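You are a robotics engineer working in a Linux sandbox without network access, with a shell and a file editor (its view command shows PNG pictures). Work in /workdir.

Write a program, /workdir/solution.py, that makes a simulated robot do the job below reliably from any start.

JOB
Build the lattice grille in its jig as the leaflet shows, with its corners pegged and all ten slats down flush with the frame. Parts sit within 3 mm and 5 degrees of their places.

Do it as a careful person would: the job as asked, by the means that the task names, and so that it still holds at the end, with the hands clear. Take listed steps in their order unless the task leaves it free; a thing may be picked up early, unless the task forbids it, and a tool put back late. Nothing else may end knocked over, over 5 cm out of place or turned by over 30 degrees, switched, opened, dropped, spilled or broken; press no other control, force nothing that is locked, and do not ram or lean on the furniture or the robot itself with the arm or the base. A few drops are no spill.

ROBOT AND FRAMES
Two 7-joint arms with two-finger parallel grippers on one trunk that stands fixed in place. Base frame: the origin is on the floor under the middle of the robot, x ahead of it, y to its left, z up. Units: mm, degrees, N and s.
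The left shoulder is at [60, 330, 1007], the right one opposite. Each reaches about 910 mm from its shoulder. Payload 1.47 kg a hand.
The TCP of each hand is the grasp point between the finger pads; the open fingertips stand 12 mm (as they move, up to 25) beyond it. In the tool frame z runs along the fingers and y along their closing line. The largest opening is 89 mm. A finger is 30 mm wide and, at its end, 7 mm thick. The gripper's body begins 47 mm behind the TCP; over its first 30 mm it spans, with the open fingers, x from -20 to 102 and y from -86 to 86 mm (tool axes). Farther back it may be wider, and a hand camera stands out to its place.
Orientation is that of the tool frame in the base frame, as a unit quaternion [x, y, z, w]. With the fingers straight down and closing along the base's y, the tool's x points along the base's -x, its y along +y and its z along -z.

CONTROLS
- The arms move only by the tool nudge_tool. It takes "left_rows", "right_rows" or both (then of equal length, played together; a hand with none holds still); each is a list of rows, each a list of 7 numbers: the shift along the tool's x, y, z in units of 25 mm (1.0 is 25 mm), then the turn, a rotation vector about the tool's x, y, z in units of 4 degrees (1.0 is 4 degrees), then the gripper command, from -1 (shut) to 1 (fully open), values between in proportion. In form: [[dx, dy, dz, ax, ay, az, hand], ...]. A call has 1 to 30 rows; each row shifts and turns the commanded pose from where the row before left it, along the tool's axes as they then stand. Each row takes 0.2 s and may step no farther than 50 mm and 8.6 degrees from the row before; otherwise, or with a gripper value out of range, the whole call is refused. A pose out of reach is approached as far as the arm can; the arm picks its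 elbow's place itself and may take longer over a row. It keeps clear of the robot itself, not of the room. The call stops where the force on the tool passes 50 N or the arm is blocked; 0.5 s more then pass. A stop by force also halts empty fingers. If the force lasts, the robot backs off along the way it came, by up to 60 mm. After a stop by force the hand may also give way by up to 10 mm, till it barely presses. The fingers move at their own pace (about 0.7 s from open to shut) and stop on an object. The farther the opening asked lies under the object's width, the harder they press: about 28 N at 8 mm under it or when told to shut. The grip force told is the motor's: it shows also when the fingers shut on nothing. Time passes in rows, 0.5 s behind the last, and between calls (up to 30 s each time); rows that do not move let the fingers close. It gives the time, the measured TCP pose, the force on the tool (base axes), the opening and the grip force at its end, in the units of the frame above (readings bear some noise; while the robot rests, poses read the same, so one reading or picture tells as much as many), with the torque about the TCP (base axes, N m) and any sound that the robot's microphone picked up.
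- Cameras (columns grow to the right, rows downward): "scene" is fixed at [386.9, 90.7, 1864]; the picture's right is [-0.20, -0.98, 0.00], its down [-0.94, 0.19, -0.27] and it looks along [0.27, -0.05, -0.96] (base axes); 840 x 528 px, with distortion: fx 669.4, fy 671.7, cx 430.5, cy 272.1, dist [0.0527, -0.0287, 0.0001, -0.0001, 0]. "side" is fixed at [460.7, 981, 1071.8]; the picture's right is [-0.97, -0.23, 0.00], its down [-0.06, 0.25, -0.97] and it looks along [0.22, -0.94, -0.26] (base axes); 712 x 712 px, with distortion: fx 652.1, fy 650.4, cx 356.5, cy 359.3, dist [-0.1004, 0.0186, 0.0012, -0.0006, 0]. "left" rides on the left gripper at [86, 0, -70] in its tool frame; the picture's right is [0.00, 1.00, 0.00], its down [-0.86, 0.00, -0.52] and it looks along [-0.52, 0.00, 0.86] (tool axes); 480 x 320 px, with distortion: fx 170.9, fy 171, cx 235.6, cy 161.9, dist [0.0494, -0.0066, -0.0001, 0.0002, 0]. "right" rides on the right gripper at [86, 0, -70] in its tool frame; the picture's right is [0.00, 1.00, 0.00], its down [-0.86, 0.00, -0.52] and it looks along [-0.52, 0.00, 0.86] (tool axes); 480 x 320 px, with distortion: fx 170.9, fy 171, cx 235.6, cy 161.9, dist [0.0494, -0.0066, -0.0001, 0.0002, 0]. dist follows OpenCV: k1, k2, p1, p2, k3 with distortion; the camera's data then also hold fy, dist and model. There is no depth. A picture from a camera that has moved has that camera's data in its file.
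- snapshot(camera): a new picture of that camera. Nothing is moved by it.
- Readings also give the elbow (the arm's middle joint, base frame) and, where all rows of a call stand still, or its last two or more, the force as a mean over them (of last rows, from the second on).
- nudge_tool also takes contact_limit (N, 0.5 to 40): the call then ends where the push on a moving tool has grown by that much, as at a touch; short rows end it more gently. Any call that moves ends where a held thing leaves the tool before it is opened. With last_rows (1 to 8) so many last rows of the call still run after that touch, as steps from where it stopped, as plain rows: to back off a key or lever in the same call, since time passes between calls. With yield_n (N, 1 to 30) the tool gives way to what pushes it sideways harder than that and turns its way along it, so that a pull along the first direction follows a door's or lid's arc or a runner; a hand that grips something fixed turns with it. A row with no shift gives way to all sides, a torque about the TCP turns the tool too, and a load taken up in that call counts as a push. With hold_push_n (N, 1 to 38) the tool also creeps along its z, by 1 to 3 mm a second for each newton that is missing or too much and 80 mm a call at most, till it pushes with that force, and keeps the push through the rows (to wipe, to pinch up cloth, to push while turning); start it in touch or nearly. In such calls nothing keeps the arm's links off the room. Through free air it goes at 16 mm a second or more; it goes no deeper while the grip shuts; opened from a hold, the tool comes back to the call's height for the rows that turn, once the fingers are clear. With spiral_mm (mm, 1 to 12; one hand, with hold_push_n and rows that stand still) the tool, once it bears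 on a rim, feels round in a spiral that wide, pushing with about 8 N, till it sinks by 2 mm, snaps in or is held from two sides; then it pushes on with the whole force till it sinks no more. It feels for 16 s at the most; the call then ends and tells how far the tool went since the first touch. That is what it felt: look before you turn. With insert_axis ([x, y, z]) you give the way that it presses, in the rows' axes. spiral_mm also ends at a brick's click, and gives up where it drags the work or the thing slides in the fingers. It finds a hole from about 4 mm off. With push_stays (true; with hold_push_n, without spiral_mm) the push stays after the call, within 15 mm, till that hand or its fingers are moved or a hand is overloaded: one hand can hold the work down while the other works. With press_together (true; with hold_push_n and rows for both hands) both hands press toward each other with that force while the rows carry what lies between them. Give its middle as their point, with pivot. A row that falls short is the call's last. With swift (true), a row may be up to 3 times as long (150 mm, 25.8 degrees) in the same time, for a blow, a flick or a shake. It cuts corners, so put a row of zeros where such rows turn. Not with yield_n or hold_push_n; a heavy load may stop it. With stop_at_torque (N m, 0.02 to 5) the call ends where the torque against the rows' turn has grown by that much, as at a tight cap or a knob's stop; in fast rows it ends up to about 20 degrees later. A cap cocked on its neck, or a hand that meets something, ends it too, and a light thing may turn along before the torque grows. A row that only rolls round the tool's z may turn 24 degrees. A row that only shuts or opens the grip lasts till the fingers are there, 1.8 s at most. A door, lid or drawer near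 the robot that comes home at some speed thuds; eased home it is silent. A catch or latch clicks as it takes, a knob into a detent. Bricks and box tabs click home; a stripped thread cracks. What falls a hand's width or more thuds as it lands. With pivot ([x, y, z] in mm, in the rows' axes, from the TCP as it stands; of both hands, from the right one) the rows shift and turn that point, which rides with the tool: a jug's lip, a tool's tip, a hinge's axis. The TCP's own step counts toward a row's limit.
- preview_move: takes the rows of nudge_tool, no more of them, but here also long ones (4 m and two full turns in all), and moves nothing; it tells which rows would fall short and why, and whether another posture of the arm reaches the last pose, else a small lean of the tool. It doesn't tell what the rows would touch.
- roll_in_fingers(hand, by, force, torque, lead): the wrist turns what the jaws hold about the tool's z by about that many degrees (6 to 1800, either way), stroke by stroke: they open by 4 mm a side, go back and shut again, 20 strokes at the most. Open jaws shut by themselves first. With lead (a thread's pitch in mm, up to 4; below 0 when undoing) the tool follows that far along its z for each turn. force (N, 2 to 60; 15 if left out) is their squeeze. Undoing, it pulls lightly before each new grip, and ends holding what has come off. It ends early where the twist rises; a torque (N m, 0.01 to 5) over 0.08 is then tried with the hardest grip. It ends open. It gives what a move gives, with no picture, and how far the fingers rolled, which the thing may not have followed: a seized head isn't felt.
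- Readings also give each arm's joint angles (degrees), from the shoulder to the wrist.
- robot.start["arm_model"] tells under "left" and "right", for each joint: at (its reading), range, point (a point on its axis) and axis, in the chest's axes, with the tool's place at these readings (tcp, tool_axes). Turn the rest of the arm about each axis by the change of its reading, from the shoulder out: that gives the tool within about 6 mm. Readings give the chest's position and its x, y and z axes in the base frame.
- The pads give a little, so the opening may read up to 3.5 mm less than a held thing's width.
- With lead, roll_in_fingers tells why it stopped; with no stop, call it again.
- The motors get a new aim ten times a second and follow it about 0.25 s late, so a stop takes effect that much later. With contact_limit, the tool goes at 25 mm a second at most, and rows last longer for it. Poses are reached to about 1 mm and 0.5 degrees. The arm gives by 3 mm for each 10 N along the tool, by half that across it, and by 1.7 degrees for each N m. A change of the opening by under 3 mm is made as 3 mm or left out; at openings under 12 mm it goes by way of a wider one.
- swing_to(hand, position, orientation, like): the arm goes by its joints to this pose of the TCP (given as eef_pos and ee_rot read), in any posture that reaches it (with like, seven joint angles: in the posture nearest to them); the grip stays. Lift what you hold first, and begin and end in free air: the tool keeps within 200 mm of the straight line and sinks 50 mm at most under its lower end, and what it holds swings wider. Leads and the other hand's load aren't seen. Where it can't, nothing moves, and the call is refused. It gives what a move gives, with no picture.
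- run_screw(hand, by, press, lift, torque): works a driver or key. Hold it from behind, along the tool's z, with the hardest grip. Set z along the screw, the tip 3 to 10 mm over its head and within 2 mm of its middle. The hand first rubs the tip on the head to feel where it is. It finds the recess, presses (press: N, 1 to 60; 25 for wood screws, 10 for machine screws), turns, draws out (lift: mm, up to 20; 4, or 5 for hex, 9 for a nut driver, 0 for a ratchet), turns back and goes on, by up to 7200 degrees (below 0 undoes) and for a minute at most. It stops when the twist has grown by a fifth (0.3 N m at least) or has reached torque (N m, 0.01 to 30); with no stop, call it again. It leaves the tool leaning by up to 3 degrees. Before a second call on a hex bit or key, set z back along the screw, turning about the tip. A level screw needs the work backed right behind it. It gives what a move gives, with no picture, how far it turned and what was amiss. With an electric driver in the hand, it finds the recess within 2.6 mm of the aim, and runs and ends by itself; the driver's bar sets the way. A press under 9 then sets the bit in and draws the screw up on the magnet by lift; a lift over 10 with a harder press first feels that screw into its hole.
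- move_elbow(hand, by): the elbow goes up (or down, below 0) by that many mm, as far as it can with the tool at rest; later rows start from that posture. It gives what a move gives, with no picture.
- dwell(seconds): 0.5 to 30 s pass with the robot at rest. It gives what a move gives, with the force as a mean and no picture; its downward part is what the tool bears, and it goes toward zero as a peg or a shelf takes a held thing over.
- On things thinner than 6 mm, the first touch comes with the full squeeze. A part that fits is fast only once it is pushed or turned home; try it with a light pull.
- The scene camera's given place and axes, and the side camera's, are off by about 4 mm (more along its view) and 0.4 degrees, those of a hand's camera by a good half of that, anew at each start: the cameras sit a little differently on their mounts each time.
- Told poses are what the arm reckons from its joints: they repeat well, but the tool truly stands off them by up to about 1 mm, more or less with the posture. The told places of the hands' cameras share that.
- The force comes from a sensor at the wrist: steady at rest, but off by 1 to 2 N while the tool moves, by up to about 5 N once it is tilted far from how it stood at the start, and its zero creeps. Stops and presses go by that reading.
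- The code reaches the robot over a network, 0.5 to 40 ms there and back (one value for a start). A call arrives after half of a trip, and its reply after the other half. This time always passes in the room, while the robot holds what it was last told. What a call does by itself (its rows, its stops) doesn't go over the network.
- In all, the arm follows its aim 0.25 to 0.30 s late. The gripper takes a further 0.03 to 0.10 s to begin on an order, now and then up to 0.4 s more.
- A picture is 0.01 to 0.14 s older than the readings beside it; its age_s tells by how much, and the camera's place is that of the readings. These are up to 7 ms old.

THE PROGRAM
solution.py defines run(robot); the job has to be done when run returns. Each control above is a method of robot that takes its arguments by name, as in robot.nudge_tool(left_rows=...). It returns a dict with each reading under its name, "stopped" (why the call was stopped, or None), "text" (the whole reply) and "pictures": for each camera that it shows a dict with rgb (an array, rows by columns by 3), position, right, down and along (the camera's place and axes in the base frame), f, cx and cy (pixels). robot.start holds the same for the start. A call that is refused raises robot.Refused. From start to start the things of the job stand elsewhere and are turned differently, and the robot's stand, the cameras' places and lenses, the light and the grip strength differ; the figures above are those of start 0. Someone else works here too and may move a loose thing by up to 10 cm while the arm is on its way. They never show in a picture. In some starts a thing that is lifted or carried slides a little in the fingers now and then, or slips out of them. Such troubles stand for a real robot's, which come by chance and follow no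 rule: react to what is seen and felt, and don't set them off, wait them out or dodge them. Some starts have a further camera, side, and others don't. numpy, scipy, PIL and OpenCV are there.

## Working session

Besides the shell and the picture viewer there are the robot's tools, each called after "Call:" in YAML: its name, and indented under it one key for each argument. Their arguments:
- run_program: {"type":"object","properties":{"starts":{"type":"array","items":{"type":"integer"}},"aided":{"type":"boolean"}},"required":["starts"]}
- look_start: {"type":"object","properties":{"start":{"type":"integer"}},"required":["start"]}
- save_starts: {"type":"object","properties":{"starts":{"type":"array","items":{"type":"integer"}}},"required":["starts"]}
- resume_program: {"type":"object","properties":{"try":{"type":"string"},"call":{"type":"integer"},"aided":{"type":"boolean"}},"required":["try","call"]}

Start 0 reads:
time: 0.0
left_eef_pos: [436.9, 152.7, 1015.8]
left_ee_rot: [0.0, 1.0, 0.0, 0.0]
left_wrist_force: [0.0, 0.0, 0.0]
left_torque: [0.0, 0.0, 0.0]
left_finger_gap: 88.8
left_finger_force: 0.1
left_joint angles: [39.8, -12.1, -13.4, 121.3, -2.9, 70.5, -152.3]
left_elbow: [59.1, 346.9, 1303.9]
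right_eef_pos: [429.2, -173.7, 1068.9]
right_ee_rot: [0.0, 1.0, -0.001, 0.001]
right_wrist_force: [0.0, 0.0, 0.0]
right_torque: [0.0, 0.0, 0.0]
right_finger_gap: 88.8
right_finger_force: 0.1
right_joint angles: [83.8, -25.7, -48.8, 115.2, -19.3, 82.8, -139.5]
right_elbow: [89.0, -429.9, 1286.0]
chest position: [-0.0, -0.0, 1006.9]
chest axes: [[1.0, -0.0004, 0.0], [0.0004, 1.0, 0.0], [0.0, 0.0, 1.0]]
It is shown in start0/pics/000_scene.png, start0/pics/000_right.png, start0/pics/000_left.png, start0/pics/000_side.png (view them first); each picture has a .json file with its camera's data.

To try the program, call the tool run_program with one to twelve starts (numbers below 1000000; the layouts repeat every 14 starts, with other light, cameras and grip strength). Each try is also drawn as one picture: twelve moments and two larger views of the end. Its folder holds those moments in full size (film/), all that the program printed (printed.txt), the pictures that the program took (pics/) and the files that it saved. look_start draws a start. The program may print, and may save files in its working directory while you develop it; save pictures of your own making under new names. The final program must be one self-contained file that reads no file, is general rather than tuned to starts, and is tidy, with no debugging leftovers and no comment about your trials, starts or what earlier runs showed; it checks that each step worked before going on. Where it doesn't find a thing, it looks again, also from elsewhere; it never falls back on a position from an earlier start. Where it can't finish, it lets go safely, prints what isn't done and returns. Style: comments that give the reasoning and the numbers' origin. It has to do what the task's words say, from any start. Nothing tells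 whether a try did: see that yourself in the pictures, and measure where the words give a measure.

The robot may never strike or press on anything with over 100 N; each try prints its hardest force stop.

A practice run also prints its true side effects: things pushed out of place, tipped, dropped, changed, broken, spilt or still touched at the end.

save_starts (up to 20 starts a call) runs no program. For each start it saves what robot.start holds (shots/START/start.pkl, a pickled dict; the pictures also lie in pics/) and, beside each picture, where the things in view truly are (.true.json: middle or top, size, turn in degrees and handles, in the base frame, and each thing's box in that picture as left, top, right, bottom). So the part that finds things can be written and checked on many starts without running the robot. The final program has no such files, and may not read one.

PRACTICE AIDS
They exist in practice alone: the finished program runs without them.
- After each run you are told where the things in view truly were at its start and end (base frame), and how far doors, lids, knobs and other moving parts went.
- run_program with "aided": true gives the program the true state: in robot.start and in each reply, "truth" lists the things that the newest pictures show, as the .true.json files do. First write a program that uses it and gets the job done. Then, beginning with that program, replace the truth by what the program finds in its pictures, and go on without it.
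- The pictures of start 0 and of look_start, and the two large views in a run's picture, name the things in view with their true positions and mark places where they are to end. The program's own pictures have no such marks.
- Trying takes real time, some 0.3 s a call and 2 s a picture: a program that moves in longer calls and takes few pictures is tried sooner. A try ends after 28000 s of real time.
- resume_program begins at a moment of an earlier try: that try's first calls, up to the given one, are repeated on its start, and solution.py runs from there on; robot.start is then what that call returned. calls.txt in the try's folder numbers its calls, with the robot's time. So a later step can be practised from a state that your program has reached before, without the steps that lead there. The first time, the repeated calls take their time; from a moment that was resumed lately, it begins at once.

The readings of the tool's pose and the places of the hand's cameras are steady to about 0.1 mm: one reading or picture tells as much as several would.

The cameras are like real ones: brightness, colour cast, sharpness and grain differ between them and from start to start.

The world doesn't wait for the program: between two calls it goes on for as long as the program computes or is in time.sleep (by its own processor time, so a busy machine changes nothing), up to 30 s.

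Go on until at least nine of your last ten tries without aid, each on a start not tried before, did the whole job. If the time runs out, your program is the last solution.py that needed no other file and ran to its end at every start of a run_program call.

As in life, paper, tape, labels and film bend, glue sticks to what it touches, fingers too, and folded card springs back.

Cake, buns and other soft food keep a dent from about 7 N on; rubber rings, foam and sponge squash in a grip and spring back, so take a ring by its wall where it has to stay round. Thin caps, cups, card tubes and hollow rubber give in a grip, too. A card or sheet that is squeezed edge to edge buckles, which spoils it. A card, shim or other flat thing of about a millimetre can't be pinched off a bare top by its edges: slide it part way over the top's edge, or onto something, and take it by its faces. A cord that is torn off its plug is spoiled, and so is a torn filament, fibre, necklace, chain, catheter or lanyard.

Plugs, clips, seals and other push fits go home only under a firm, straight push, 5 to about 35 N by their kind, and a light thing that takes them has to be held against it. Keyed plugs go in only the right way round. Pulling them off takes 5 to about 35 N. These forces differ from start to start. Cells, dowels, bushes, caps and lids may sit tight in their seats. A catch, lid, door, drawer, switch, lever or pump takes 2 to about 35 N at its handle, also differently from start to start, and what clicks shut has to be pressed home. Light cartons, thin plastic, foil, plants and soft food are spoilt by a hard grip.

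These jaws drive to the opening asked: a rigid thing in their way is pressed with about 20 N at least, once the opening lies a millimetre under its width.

```bash
cd /workdir; ls -laR . | head -50; cat start0/pics/*.json; nproc; free -g
```

```text
.:
total 16
drwxr-xr-x  4 agent agent 4096 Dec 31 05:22 .
drwxr-xr-x 22 root  root  4096 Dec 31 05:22 ..
drwxr-xr-x  2 agent agent 4096 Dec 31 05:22 pics
drwxr-xr-x  3 agent agent 4096 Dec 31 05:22 start0

./pics:
total 8
drwxr-xr-x 2 agent agent 4096 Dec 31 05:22 .
drwxr-xr-x 4 agent agent 4096 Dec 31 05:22 ..

./start0:
total 12
drwxr-xr-x 3 agent agent 4096 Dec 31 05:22 .
drwxr-xr-x 4 agent agent 4096 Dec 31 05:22 ..
drwxr-xr-x 2 agent agent 4096 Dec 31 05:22 pics

./start0/pics:
total 1648
drwxr-xr-x 2 agent agent   4096 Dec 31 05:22 .
drwxr-xr-x 3 agent agent   4096 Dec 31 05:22 ..
-rw-r--r-- 1 agent agent    270 Jan  1  1970 000_left.json
-rw-r--r-- 1 agent agent 225445 Jan  1  1970 000_left.png
-rw-r--r-- 1 agent agent    273 Jan  1  1970 000_right.json
-rw-r--r-- 1 agent agent 249319 Jan  1  1970 000_right.png
-rw-r--r-- 1 agent agent    275 Jan  1  1970 000_scene.json
-rw-r--r-- 1 agent agent 519874 Jan  1  1970 000_scene.png
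-rw-r--r-- 1 agent agent    275 Jan  1  1970 000_side.json
-rw-r--r-- 1 agent agent 661852 Jan  1  1970 000_side.png
{"position": [351.4, 153.0, 1085.8], "right": [-0.0004, 1.0, 0.0005], "down": [0.8562, -0.0, 0.5167], "along": [0.5167, 0.0006, -0.8562], "f": 170.9, "cx": 235.6, "cy": 161.9, "fy": 171.0, "dist": [0.0494, -0.0066, -0.0001, 0.0002, 0], "model": "radial", "age_s": 0.099}{"position": [343.6, -173.0, 1138.8], "right": [-0.0004, 1.0, -0.0018], "down": [0.855, 0.0012, 0.5186], "along": [0.5186, -0.0013, -0.855], "f": 170.9, "cx": 235.6, "cy": 161.9, "fy": 171.0, "dist": [0.0494, -0.0066, -0.0001, 0.0002, 0], "model": "radial", "age_s": 0.097}{"position": [386.9, 90.7, 1864.0], "right": [-0.2018, -0.9794, 0.0], "down": [-0.9425, 0.1942, -0.2721], "along": [0.2665, -0.0549, -0.9623], "f": 669.4, "cx": 430.5, "cy": 272.1, "fy": 671.7, "dist": [0.0527, -0.0287, 0.0001, -0.0001, 0], "model": "radial", "age_s": 0.097}{"position": [460.7, 981.0, 1071.8], "right": [-0.9726, -0.2325, 0.0], "down": [-0.0602, 0.252, -0.9659], "along": [0.2245, -0.9394, -0.2591], "f": 652.1, "cx": 356.5, "cy": 359.3, "fy": 650.4, "dist": [-0.1004, 0.0186, 0.0012, -0.0006, 0], "model": "radial", "age_s": 0.093}2
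               total        used        free      shared  buff/cache   available
Mem:               3           0           3           0           0           3
Swap:              0           0           0
```

View /workdir/start0/pics/000_scene.png

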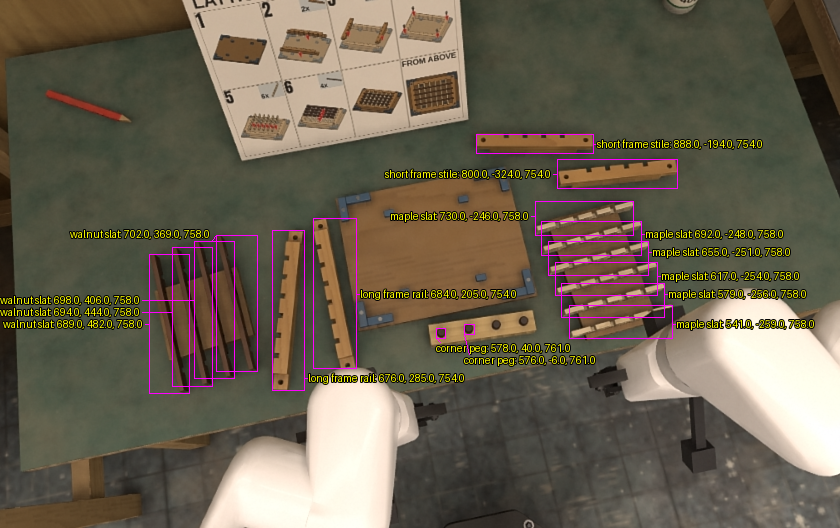

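View /workdir/start0/pics/000_side.png

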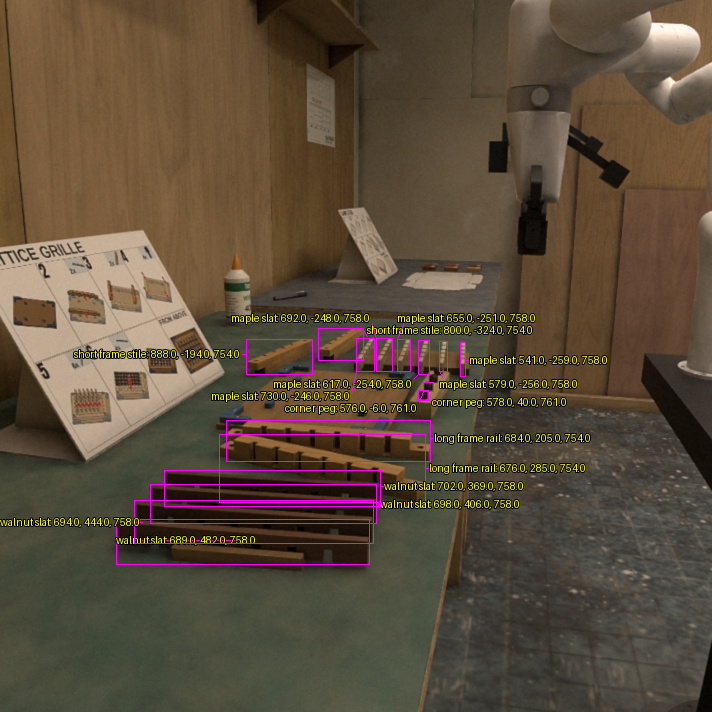

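View /workdir/start0/pics/000_left.png

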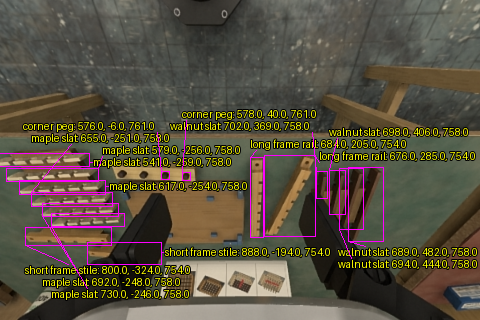

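View /workdir/start0/pics/000_right.png

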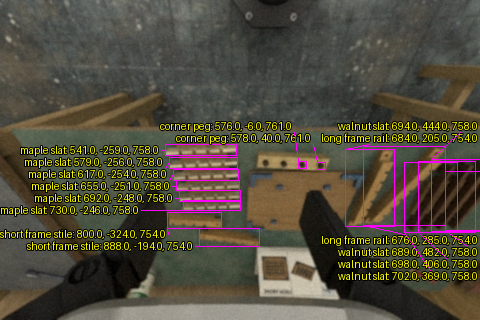

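Call:
save_starts:
  starts: [0,1,2,3,4,5,6,7,8,9,10,11,12,13,14,15,16,17,18,19]

```text
shots/0: start.pkl, pics/000_scene.true.json, pics/000_right.true.json, pics/000_left.true.json, pics/000_side.true.json
shots/1: start.pkl, pics/000_scene.true.json, pics/000_right.true.json, pics/000_left.true.json, pics/000_side.true.json
shots/2: start.pkl, pics/000_scene.true.json, pics/000_right.true.json, pics/000_left.true.json, pics/000_side.true.json
shots/3: start.pkl, pics/000_scene.true.json, pics/000_right.true.json, pics/000_left.true.json, pics/000_side.true.json
shots/4: start.pkl, pics/000_scene.true.json, pics/000_right.true.json, pics/000_left.true.json, pics/000_side.true.json
shots/5: start.pkl, pics/000_scene.true.json, pics/000_right.true.json, pics/000_left.true.json, pics/000_side.true.json
shots/6: start.pkl, pics/000_scene.true.json, pics/000_right.true.json, pics/000_left.true.json, pics/000_side.true.json
shots/7: start.pkl, pics/000_scene.true.json, pics/000_right.true.json, pics/000_left.true.json, pics/000_side.true.json
shots/8: start.pkl, pics/000_scene.true.json, pics/000_right.true.json, pics/000_left.true.json, pics/000_side.true.json
shots/9: start.pkl, pics/000_scene.true.json, pics/000_right.true.json, pics/000_left.true.json, pics/000_side.true.json
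shots/10: start.pkl, pics/000_scene.true.json, pics/000_right.true.json, pics/000_left.true.json, pics/000_side.true.json
shots/11: start.pkl, pics/000_scene.true.json, pics/000_right.true.json, pics/000_left.true.json, pics/000_side.true.json
shots/12: start.pkl, pics/000_scene.true.json, pics/000_right.true.json, pics/000_left.true.json, pics/000_side.true.json
shots/13: start.pkl, pics/000_scene.true.json, pics/000_right.true.json, pics/000_left.true.json, pics/000_side.true.json
shots/14: start.pkl, pics/000_scene.true.json, pics/000_right.true.json, pics/000_left.true.json, pics/000_side.true.json
shots/15: start.pkl, pics/000_scene.true.json, pics/000_right.true.json, pics/000_left.true.json, pics/000_side.true.json
shots/16: start.pkl, pics/000_scene.true.json, pics/000_right.true.json, pics/000_left.true.json, pics/000_side.true.json
shots/17: start.pkl, pics/000_scene.true.json, pics/000_right.true.json, pics/000_left.true.json, pics/000_side.true.json
shots/18: start.pkl, pics/000_scene.true.json, pics/000_right.true.json, pics/000_left.true.json, pics/000_side.true.json
shots/19: start.pkl, pics/000_scene.true.json, pics/000_right.true.json, pics/000_left.true.json, pics/000_side.true.json
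```

```bash
cd /workdir; ls shots/0/pics shots/1/pics; python3 -c "
import json,pickle
d=json.load(open('shots/0/pics/000_scene.true.json'))
print(type(d))
for x in (d if isinstance(d,list) else d.items()): print(x)
s=pickle.load(open('shots/0/start.pkl','rb'))
for k,v in s.items():
    if k=='pictures':
        for c,p in v.items(): print(c,{a:(b if a!='rgb' else b.shape) for a,b in p.items()})
    else: print(k,':',v)
"; python3 -c "import cv2,scipy,numpy,sys;print(cv2.__version__,scipy.__version__,numpy.__version__,sys.version)"; pip list 2>/dev/null
```

```text
shots/0/pics:
000_left.json
000_left.png
000_left.true.json
000_right.json
000_right.png
000_right.true.json
000_scene.json
000_scene.png
000_scene.true.json
000_side.json
000_side.png
000_side.true.json

shots/1/pics:
000_left.json
000_left.png
000_left.true.json
000_right.json
000_right.png
000_right.true.json
000_scene.json
000_scene.png
000_scene.true.json
000_side.json
000_side.png
000_side.true.json
<class 'dict'>
('time_s', 0.0)
('things', [{'name': 'long frame rail', 'centre': [684.0, 205.0, 754.0], 'size': [274.0, 24.0, 28.0], 'yaw': 2.0, 'tilt': 0, 'foot_top_z': [740.0, 768.0], 'box': [313, 218, 356, 368]}, {'name': 'short frame stile', 'centre': [800.0, -324.0, 754.0], 'size': [207.0, 24.0, 28.0], 'yaw': -95.0, 'tilt': 0, 'foot_top_z': [740.0, 768.0], 'box': [557, 159, 677, 188]}, {'name': 'long frame rail', 'centre': [676.0, 285.0, 754.0], 'size': [274.0, 24.0, 28.0], 'yaw': -14.0, 'tilt': 0, 'foot_top_z': [740.0, 768.0], 'box': [272, 230, 304, 390]}, {'name': 'short frame stile', 'centre': [888.0, -194.0, 754.0], 'size': [207.0, 24.0, 28.0], 'yaw': -102.0, 'tilt': 0, 'foot_top_z': [740.0, 768.0], 'box': [476, 134, 593, 153]}, {'name': 'maple slat', 'centre': [541.0, -259.0, 758.0], 'size': [174.0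, 8.0, 24.0], 'yaw': -86.0, 'tilt': 0, 'foot_top_z': [746.0, 770.0], 'box': [569, 305, 672, 338]}, {'name': 'maple slat', 'centre': [579.0, -256.0, 758.0], 'size': [174.0, 8.0, 24.0], 'yaw': -86.0, 'tilt': 0, 'foot_top_z': [746.0, 770.0], 'box': [561, 283, 664, 317]}, {'name': 'maple slat', 'centre': [617.0, -254.0, 758.0], 'size': [174.0, 8.0, 24.0], 'yaw': -86.0, 'tilt': 0, 'foot_top_z': [746.0, 770.0], 'box': [555, 262, 657, 295]}, {'name': 'maple slat', 'centre': [655.0, -251.0, 758.0], 'size': [174.0, 8.0, 24.0], 'yaw': -86.0, 'tilt': 0, 'foot_top_z': [746.0, 770.0], 'box': [548, 241, 648, 275]}, {'name': 'maple slat', 'centre': [692.0, -248.0, 758.0], 'size': [174.0, 8.0, 24.0], 'yaw': -86.0, 'tilt': 0, 'foot_top_z': [746.0, 770.0], 'box': [541, 221, 641, 255]}, {'name': 'maple slat', 'centre': [730.0, -246.0, 758.0], 'size': [174.0, 8.0, 24.0], 'yaw': -86.0, 'tilt': 0, 'foot_top_z': [746.0, 770.0], 'box': [535, 201, 633, 235]}, {'name': 'walnut slat', 'centre': [689.0, 482.0, 758.0], 'size': [241.0, 8.0, 24.0], 'yaw': 6.0, 'tilt': 0, 'foot_top_z': [746.0, 770.0], 'box': [149, 254, 189, 393]}, {'name': 'walnut slat', 'centre': [694.0, 444.0, 758.0], 'size': [241.0, 8.0, 24.0], 'yaw': 6.0, 'tilt': 0, 'foot_top_z': [746.0, 770.0], 'box': [172, 247, 212, 386]}, {'name': 'walnut slat', 'centre': [698.0, 406.0, 758.0], 'size': [241.0, 8.0, 24.0], 'yaw': 6.0, 'tilt': 0, 'foot_top_z': [746.0, 770.0], 'box': [194, 241, 234, 378]}, {'name': 'walnut slat', 'centre': [702.0, 369.0, 758.0], 'size': [241.0, 8.0, 24.0], 'yaw': 6.0, 'tilt': 0, 'foot_top_z': [746.0, 770.0], 'box': [216, 235, 257, 371]}, {'name': 'corner peg', 'centre': [578.0, 40.0, 761.0], 'size': [15.0, 15.0, 36.0], 'yaw': -93.0, 'tilt': 0, 'foot_top_z': [743.0, 779.0], 'box': [436, 328, 445, 338]}, {'name': 'corner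 peg', 'centre': [576.0, -6.0, 761.0], 'size': [15.0, 15.0, 36.0], 'yaw': -93.0, 'tilt': 0, 'foot_top_z': [743.0, 779.0], 'box': [464, 324, 474, 334]}])
stopped : None
text : time: 0.0
left_eef_pos: [436.9, 152.7, 1015.8]
left_ee_rot: [0.0, 1.0, 0.0, 0.0]
left_wrist_force: [0.0, 0.0, 0.0]
left_torque: [0.0, 0.0, 0.0]
left_finger_gap: 88.8
left_finger_force: 0.1
left_joint angles: [39.8, -12.1, -13.4, 121.3, -2.9, 70.5, -152.3]
left_elbow: [59.1, 346.9, 1303.9]
right_eef_pos: [429.2, -173.7, 1068.9]
right_ee_rot: [0.0, 1.0, -0.001, 0.001]
right_wrist_force: [0.0, 0.0, 0.0]
right_torque: [0.0, 0.0, 0.0]
right_finger_gap: 88.8
right_finger_force: 0.1
right_joint angles: [83.8, -25.7, -48.8, 115.2, -19.3, 82.8, -139.5]
right_elbow: [89.0, -429.9, 1286.0]
chest position: [-0.0, -0.0, 1006.9]
chest axes: [[1.0, -0.0004, 0.0], [0.0004, 1.0, 0.0], [0.0, 0.0, 1.0]]
time : 0.0
left_eef_pos : [436.9, 152.7, 1015.8]
left_ee_rot : [0.0, 1.0, 0.0, 0.0]
left_wrist_force : [0.0, 0.0, 0.0]
left_torque : [0.0, 0.0, 0.0]
left_finger_gap : 88.8
left_finger_force : 0.1
left_joint angles : [39.8, -12.1, -13.4, 121.3, -2.9, 70.5, -152.3]
left_elbow : [59.1, 346.9, 1303.9]
right_eef_pos : [429.2, -173.7, 1068.9]
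right_ee_rot : [0.0, 1.0, -0.001, 0.001]
right_wrist_force : [0.0, 0.0, 0.0]
right_torque : [0.0, 0.0, 0.0]
right_finger_gap : 88.8
right_finger_force : 0.1
right_joint angles : [83.8, -25.7, -48.8, 115.2, -19.3, 82.8, -139.5]
right_elbow : [89.0, -429.9, 1286.0]
chest position : [-0.0, -0.0, 1006.9]
chest axes : [[1.0, -0.0004, 0.0], [0.0004, 1.0, 0.0], [0.0, 0.0, 1.0]]
scene {'position': array([ 386.9,   90.7, 1864. ]), 'right': array([-0.2018, -0.9794,  0.    ]), 'down': array([-0.9425,  0.1942, -0.2721]), 'along': array([ 0.2665, -0.0549, -0.9623]), 'f': 669.4, 'cx': 430.5, 'cy': 272.1, 'fy': 671.7, 'dist': array([ 0.0527, -0.0287,  0.0001, -0.0001,  0.    ]), 'model': 'radial', 'age_s': 0.097, 'rgb': (528, 840, 3)}
right {'position': array([ 343.6, -173. , 1138.8]), 'right': array([-4.0e-04,  1.0e+00, -1.8e-03]), 'down': array([0.855 , 0.0012, 0.5186]), 'along': array([ 0.5186, -0.0013, -0.855 ]), 'f': 170.9, 'cx': 235.6, 'cy': 161.9, 'fy': 171.0, 'dist': array([ 0.0494, -0.0066, -0.0001,  0.0002,  0.    ]), 'model': 'radial', 'age_s': 0.097, 'rgb': (320, 480, 3)}
left {'position': array([ 351.4,  153. , 1085.8]), 'right': array([-4.e-04,  1.e+00,  5.e-04]), 'down': array([ 0.8562, -0.    ,  0.5167]), 'along': array([ 5.167e-01,  6.000e-04, -8.562e-01]), 'f': 170.9, 'cx': 235.6, 'cy': 161.9, 'fy': 171.0, 'dist': array([ 0.0494, -0.0066, -0.0001,  0.0002,  0.    ]), 'model': 'radial', 'age_s': 0.099, 'rgb': (320, 480, 3)}
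side {'position': array([ 460.7,  981. , 1071.8]), 'right': array([-0.9726, -0.2325,  0.    ]), 'down': array([-0.0602,  0.252 , -0.9659]), 'along': array([ 0.2245, -0.9394, -0.2591]), 'f': 652.1, 'cx': 356.5, 'cy': 359.3, 'fy': 650.4, 'dist': array([-0.1004,  0.0186,  0.0012, -0.0006,  0.    ]), 'model': 'radial', 'age_s': 0.093, 'rgb': (712, 712, 3)}
arm_model : {'left': {'at': [39.79, -12.07, -13.36, 121.31, -2.95, 70.49, -152.32], 'range': [[-175.0, 175.0], [-116.0, 118.0], [-175.0, 175.0], [-3.0, 181.0], [-175.0, 175.0], [-95.0, 178.0], [-175.0, 175.0]], 'point': [[60.0, 330.0, 0.0], [60.0, 330.0, 0.0], [12.9, 369.2, 286.5], [59.1, 346.6, 297.2], [369.6, 188.0, 255.6], [369.6, 188.0, 255.6], [436.9, 152.7, 158.6]], 'axis': [[0.0, 0.0, -1.0], [0.64, 0.7684, 0.0], [0.1607, -0.1339, -0.9779], [0.449, 0.8922, -0.0483], [-0.8344, 0.4381, 0.3344], [0.4649, 0.8854, 0.0002], [0.0003, -0.0003, 1.0]], 'slides': [False, False, False, False, False, False, False], 'tcp': [436.8, 152.8, 8.8], 'tool_axes': [[-1.0, 0.0004, 0.0003], [0.0004, 1.0, 0.0003], [-0.0003, 0.0003, -1.0]]}, 'right': {'at': [83.8, -25.69, -48.79, 115.2, -19.34, 82.79, -139.5], 'range': [[-175.0, 175.0], [-116.0, 118.0], [-175.0, 175.0], [-3.0, 181.0], [-175.0, 175.0], [-95.0, 178.0], [-175.0, 175.0]], 'point': [[60.0, -330.0, 0.0], [60.0, -330.0, 0.0], [46.3, -456.3, 264.0], [88.9, -429.6, 279.0], [370.9, -222.4, 308.7], [370.9, -222.4, 308.7], [428.9, -173.3, 211.7]], 'axis': [[0.0, 0.0, 1.0], [-0.9941, 0.108, 0.0], [-0.0468, -0.431, 0.9012], [-0.5817, 0.7452, 0.3261], [0.7547, 0.644, -0.1253], [-0.6493, 0.7605, -0.0026], [0.0017, -0.0019, -1.0]], 'slides': [False, False, False, False, False, False, False], 'tcp': [429.2, -173.5, 61.9], 'tool_axes': [[-1.0, 0.0001, -0.0017], [0.0001, 1.0, -0.0019], [0.0017,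 -0.0019, -1.0]]}}
4.12.0 1.16.1 2.3.5 3.13.15 (main, Aug  5 2026, 12:25:43) [GCC 15.3.0]
```

View /workdir/shots/0/pics/000_scene.png

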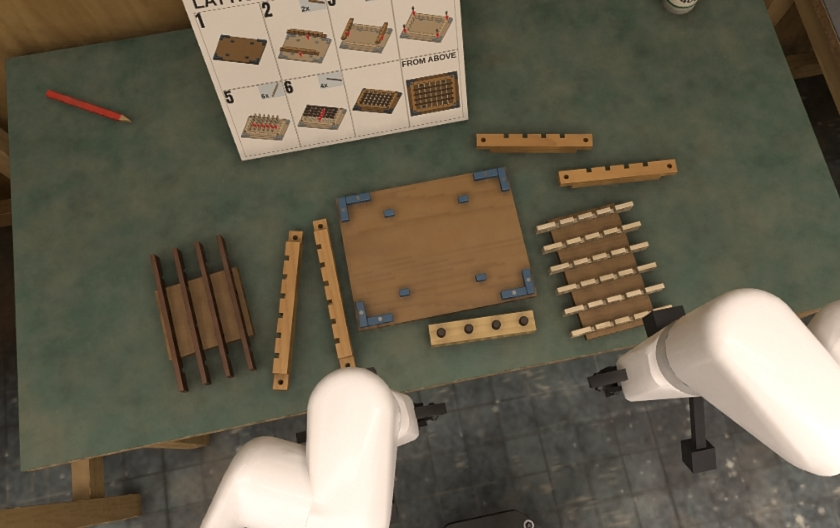

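```bash
cd /workdir; mkdir -p dev/out; cat > dev/mont.py <<'E'
import cv2,numpy as np,sys
def mont(ims,cols,scale=1.0):
    ims=[cv2.resize(i,None,fx=scale,fy=scale,interpolation=cv2.INTER_AREA if scale<1 else cv2.INTER_CUBIC) for i in ims]
    h=max(i.shape[0] for i in ims); w=max(i.shape[1] for i in ims)
    rows=(len(ims)+cols-1)//cols
    o=np.zeros((rows*h,cols*w,3),np.uint8)
    for k,i in enumerate(ims):
        r,c=divmod(k,cols); o[r*h:r*h+i.shape[0],c*w:c*w+i.shape[1]]=i
    return o
if __name__=='__main__':
    out=sys.argv[1]; cols=int(sys.argv[2]); sc=float(sys.argv[3])
    ims=[]
    for f in sys.argv[4:]:
        i=cv2.imread(f); cv2.putText(i,f[-34:],(3,14),0,0.45,(0,255,255),1); ims.append(i)
    cv2.imwrite(out,mont(ims,cols,sc))
E
python3 dev/mont.py dev/out/a.png 2 0.95 shots/{1,2,3,4,5,6}/pics/000_scene.png; python3 dev/mont.py dev/out/b.png 2 0.85 shots/{7,8,9,10,11,12,13,14}/pics/000_scene.png
```

```text
(no output)
```

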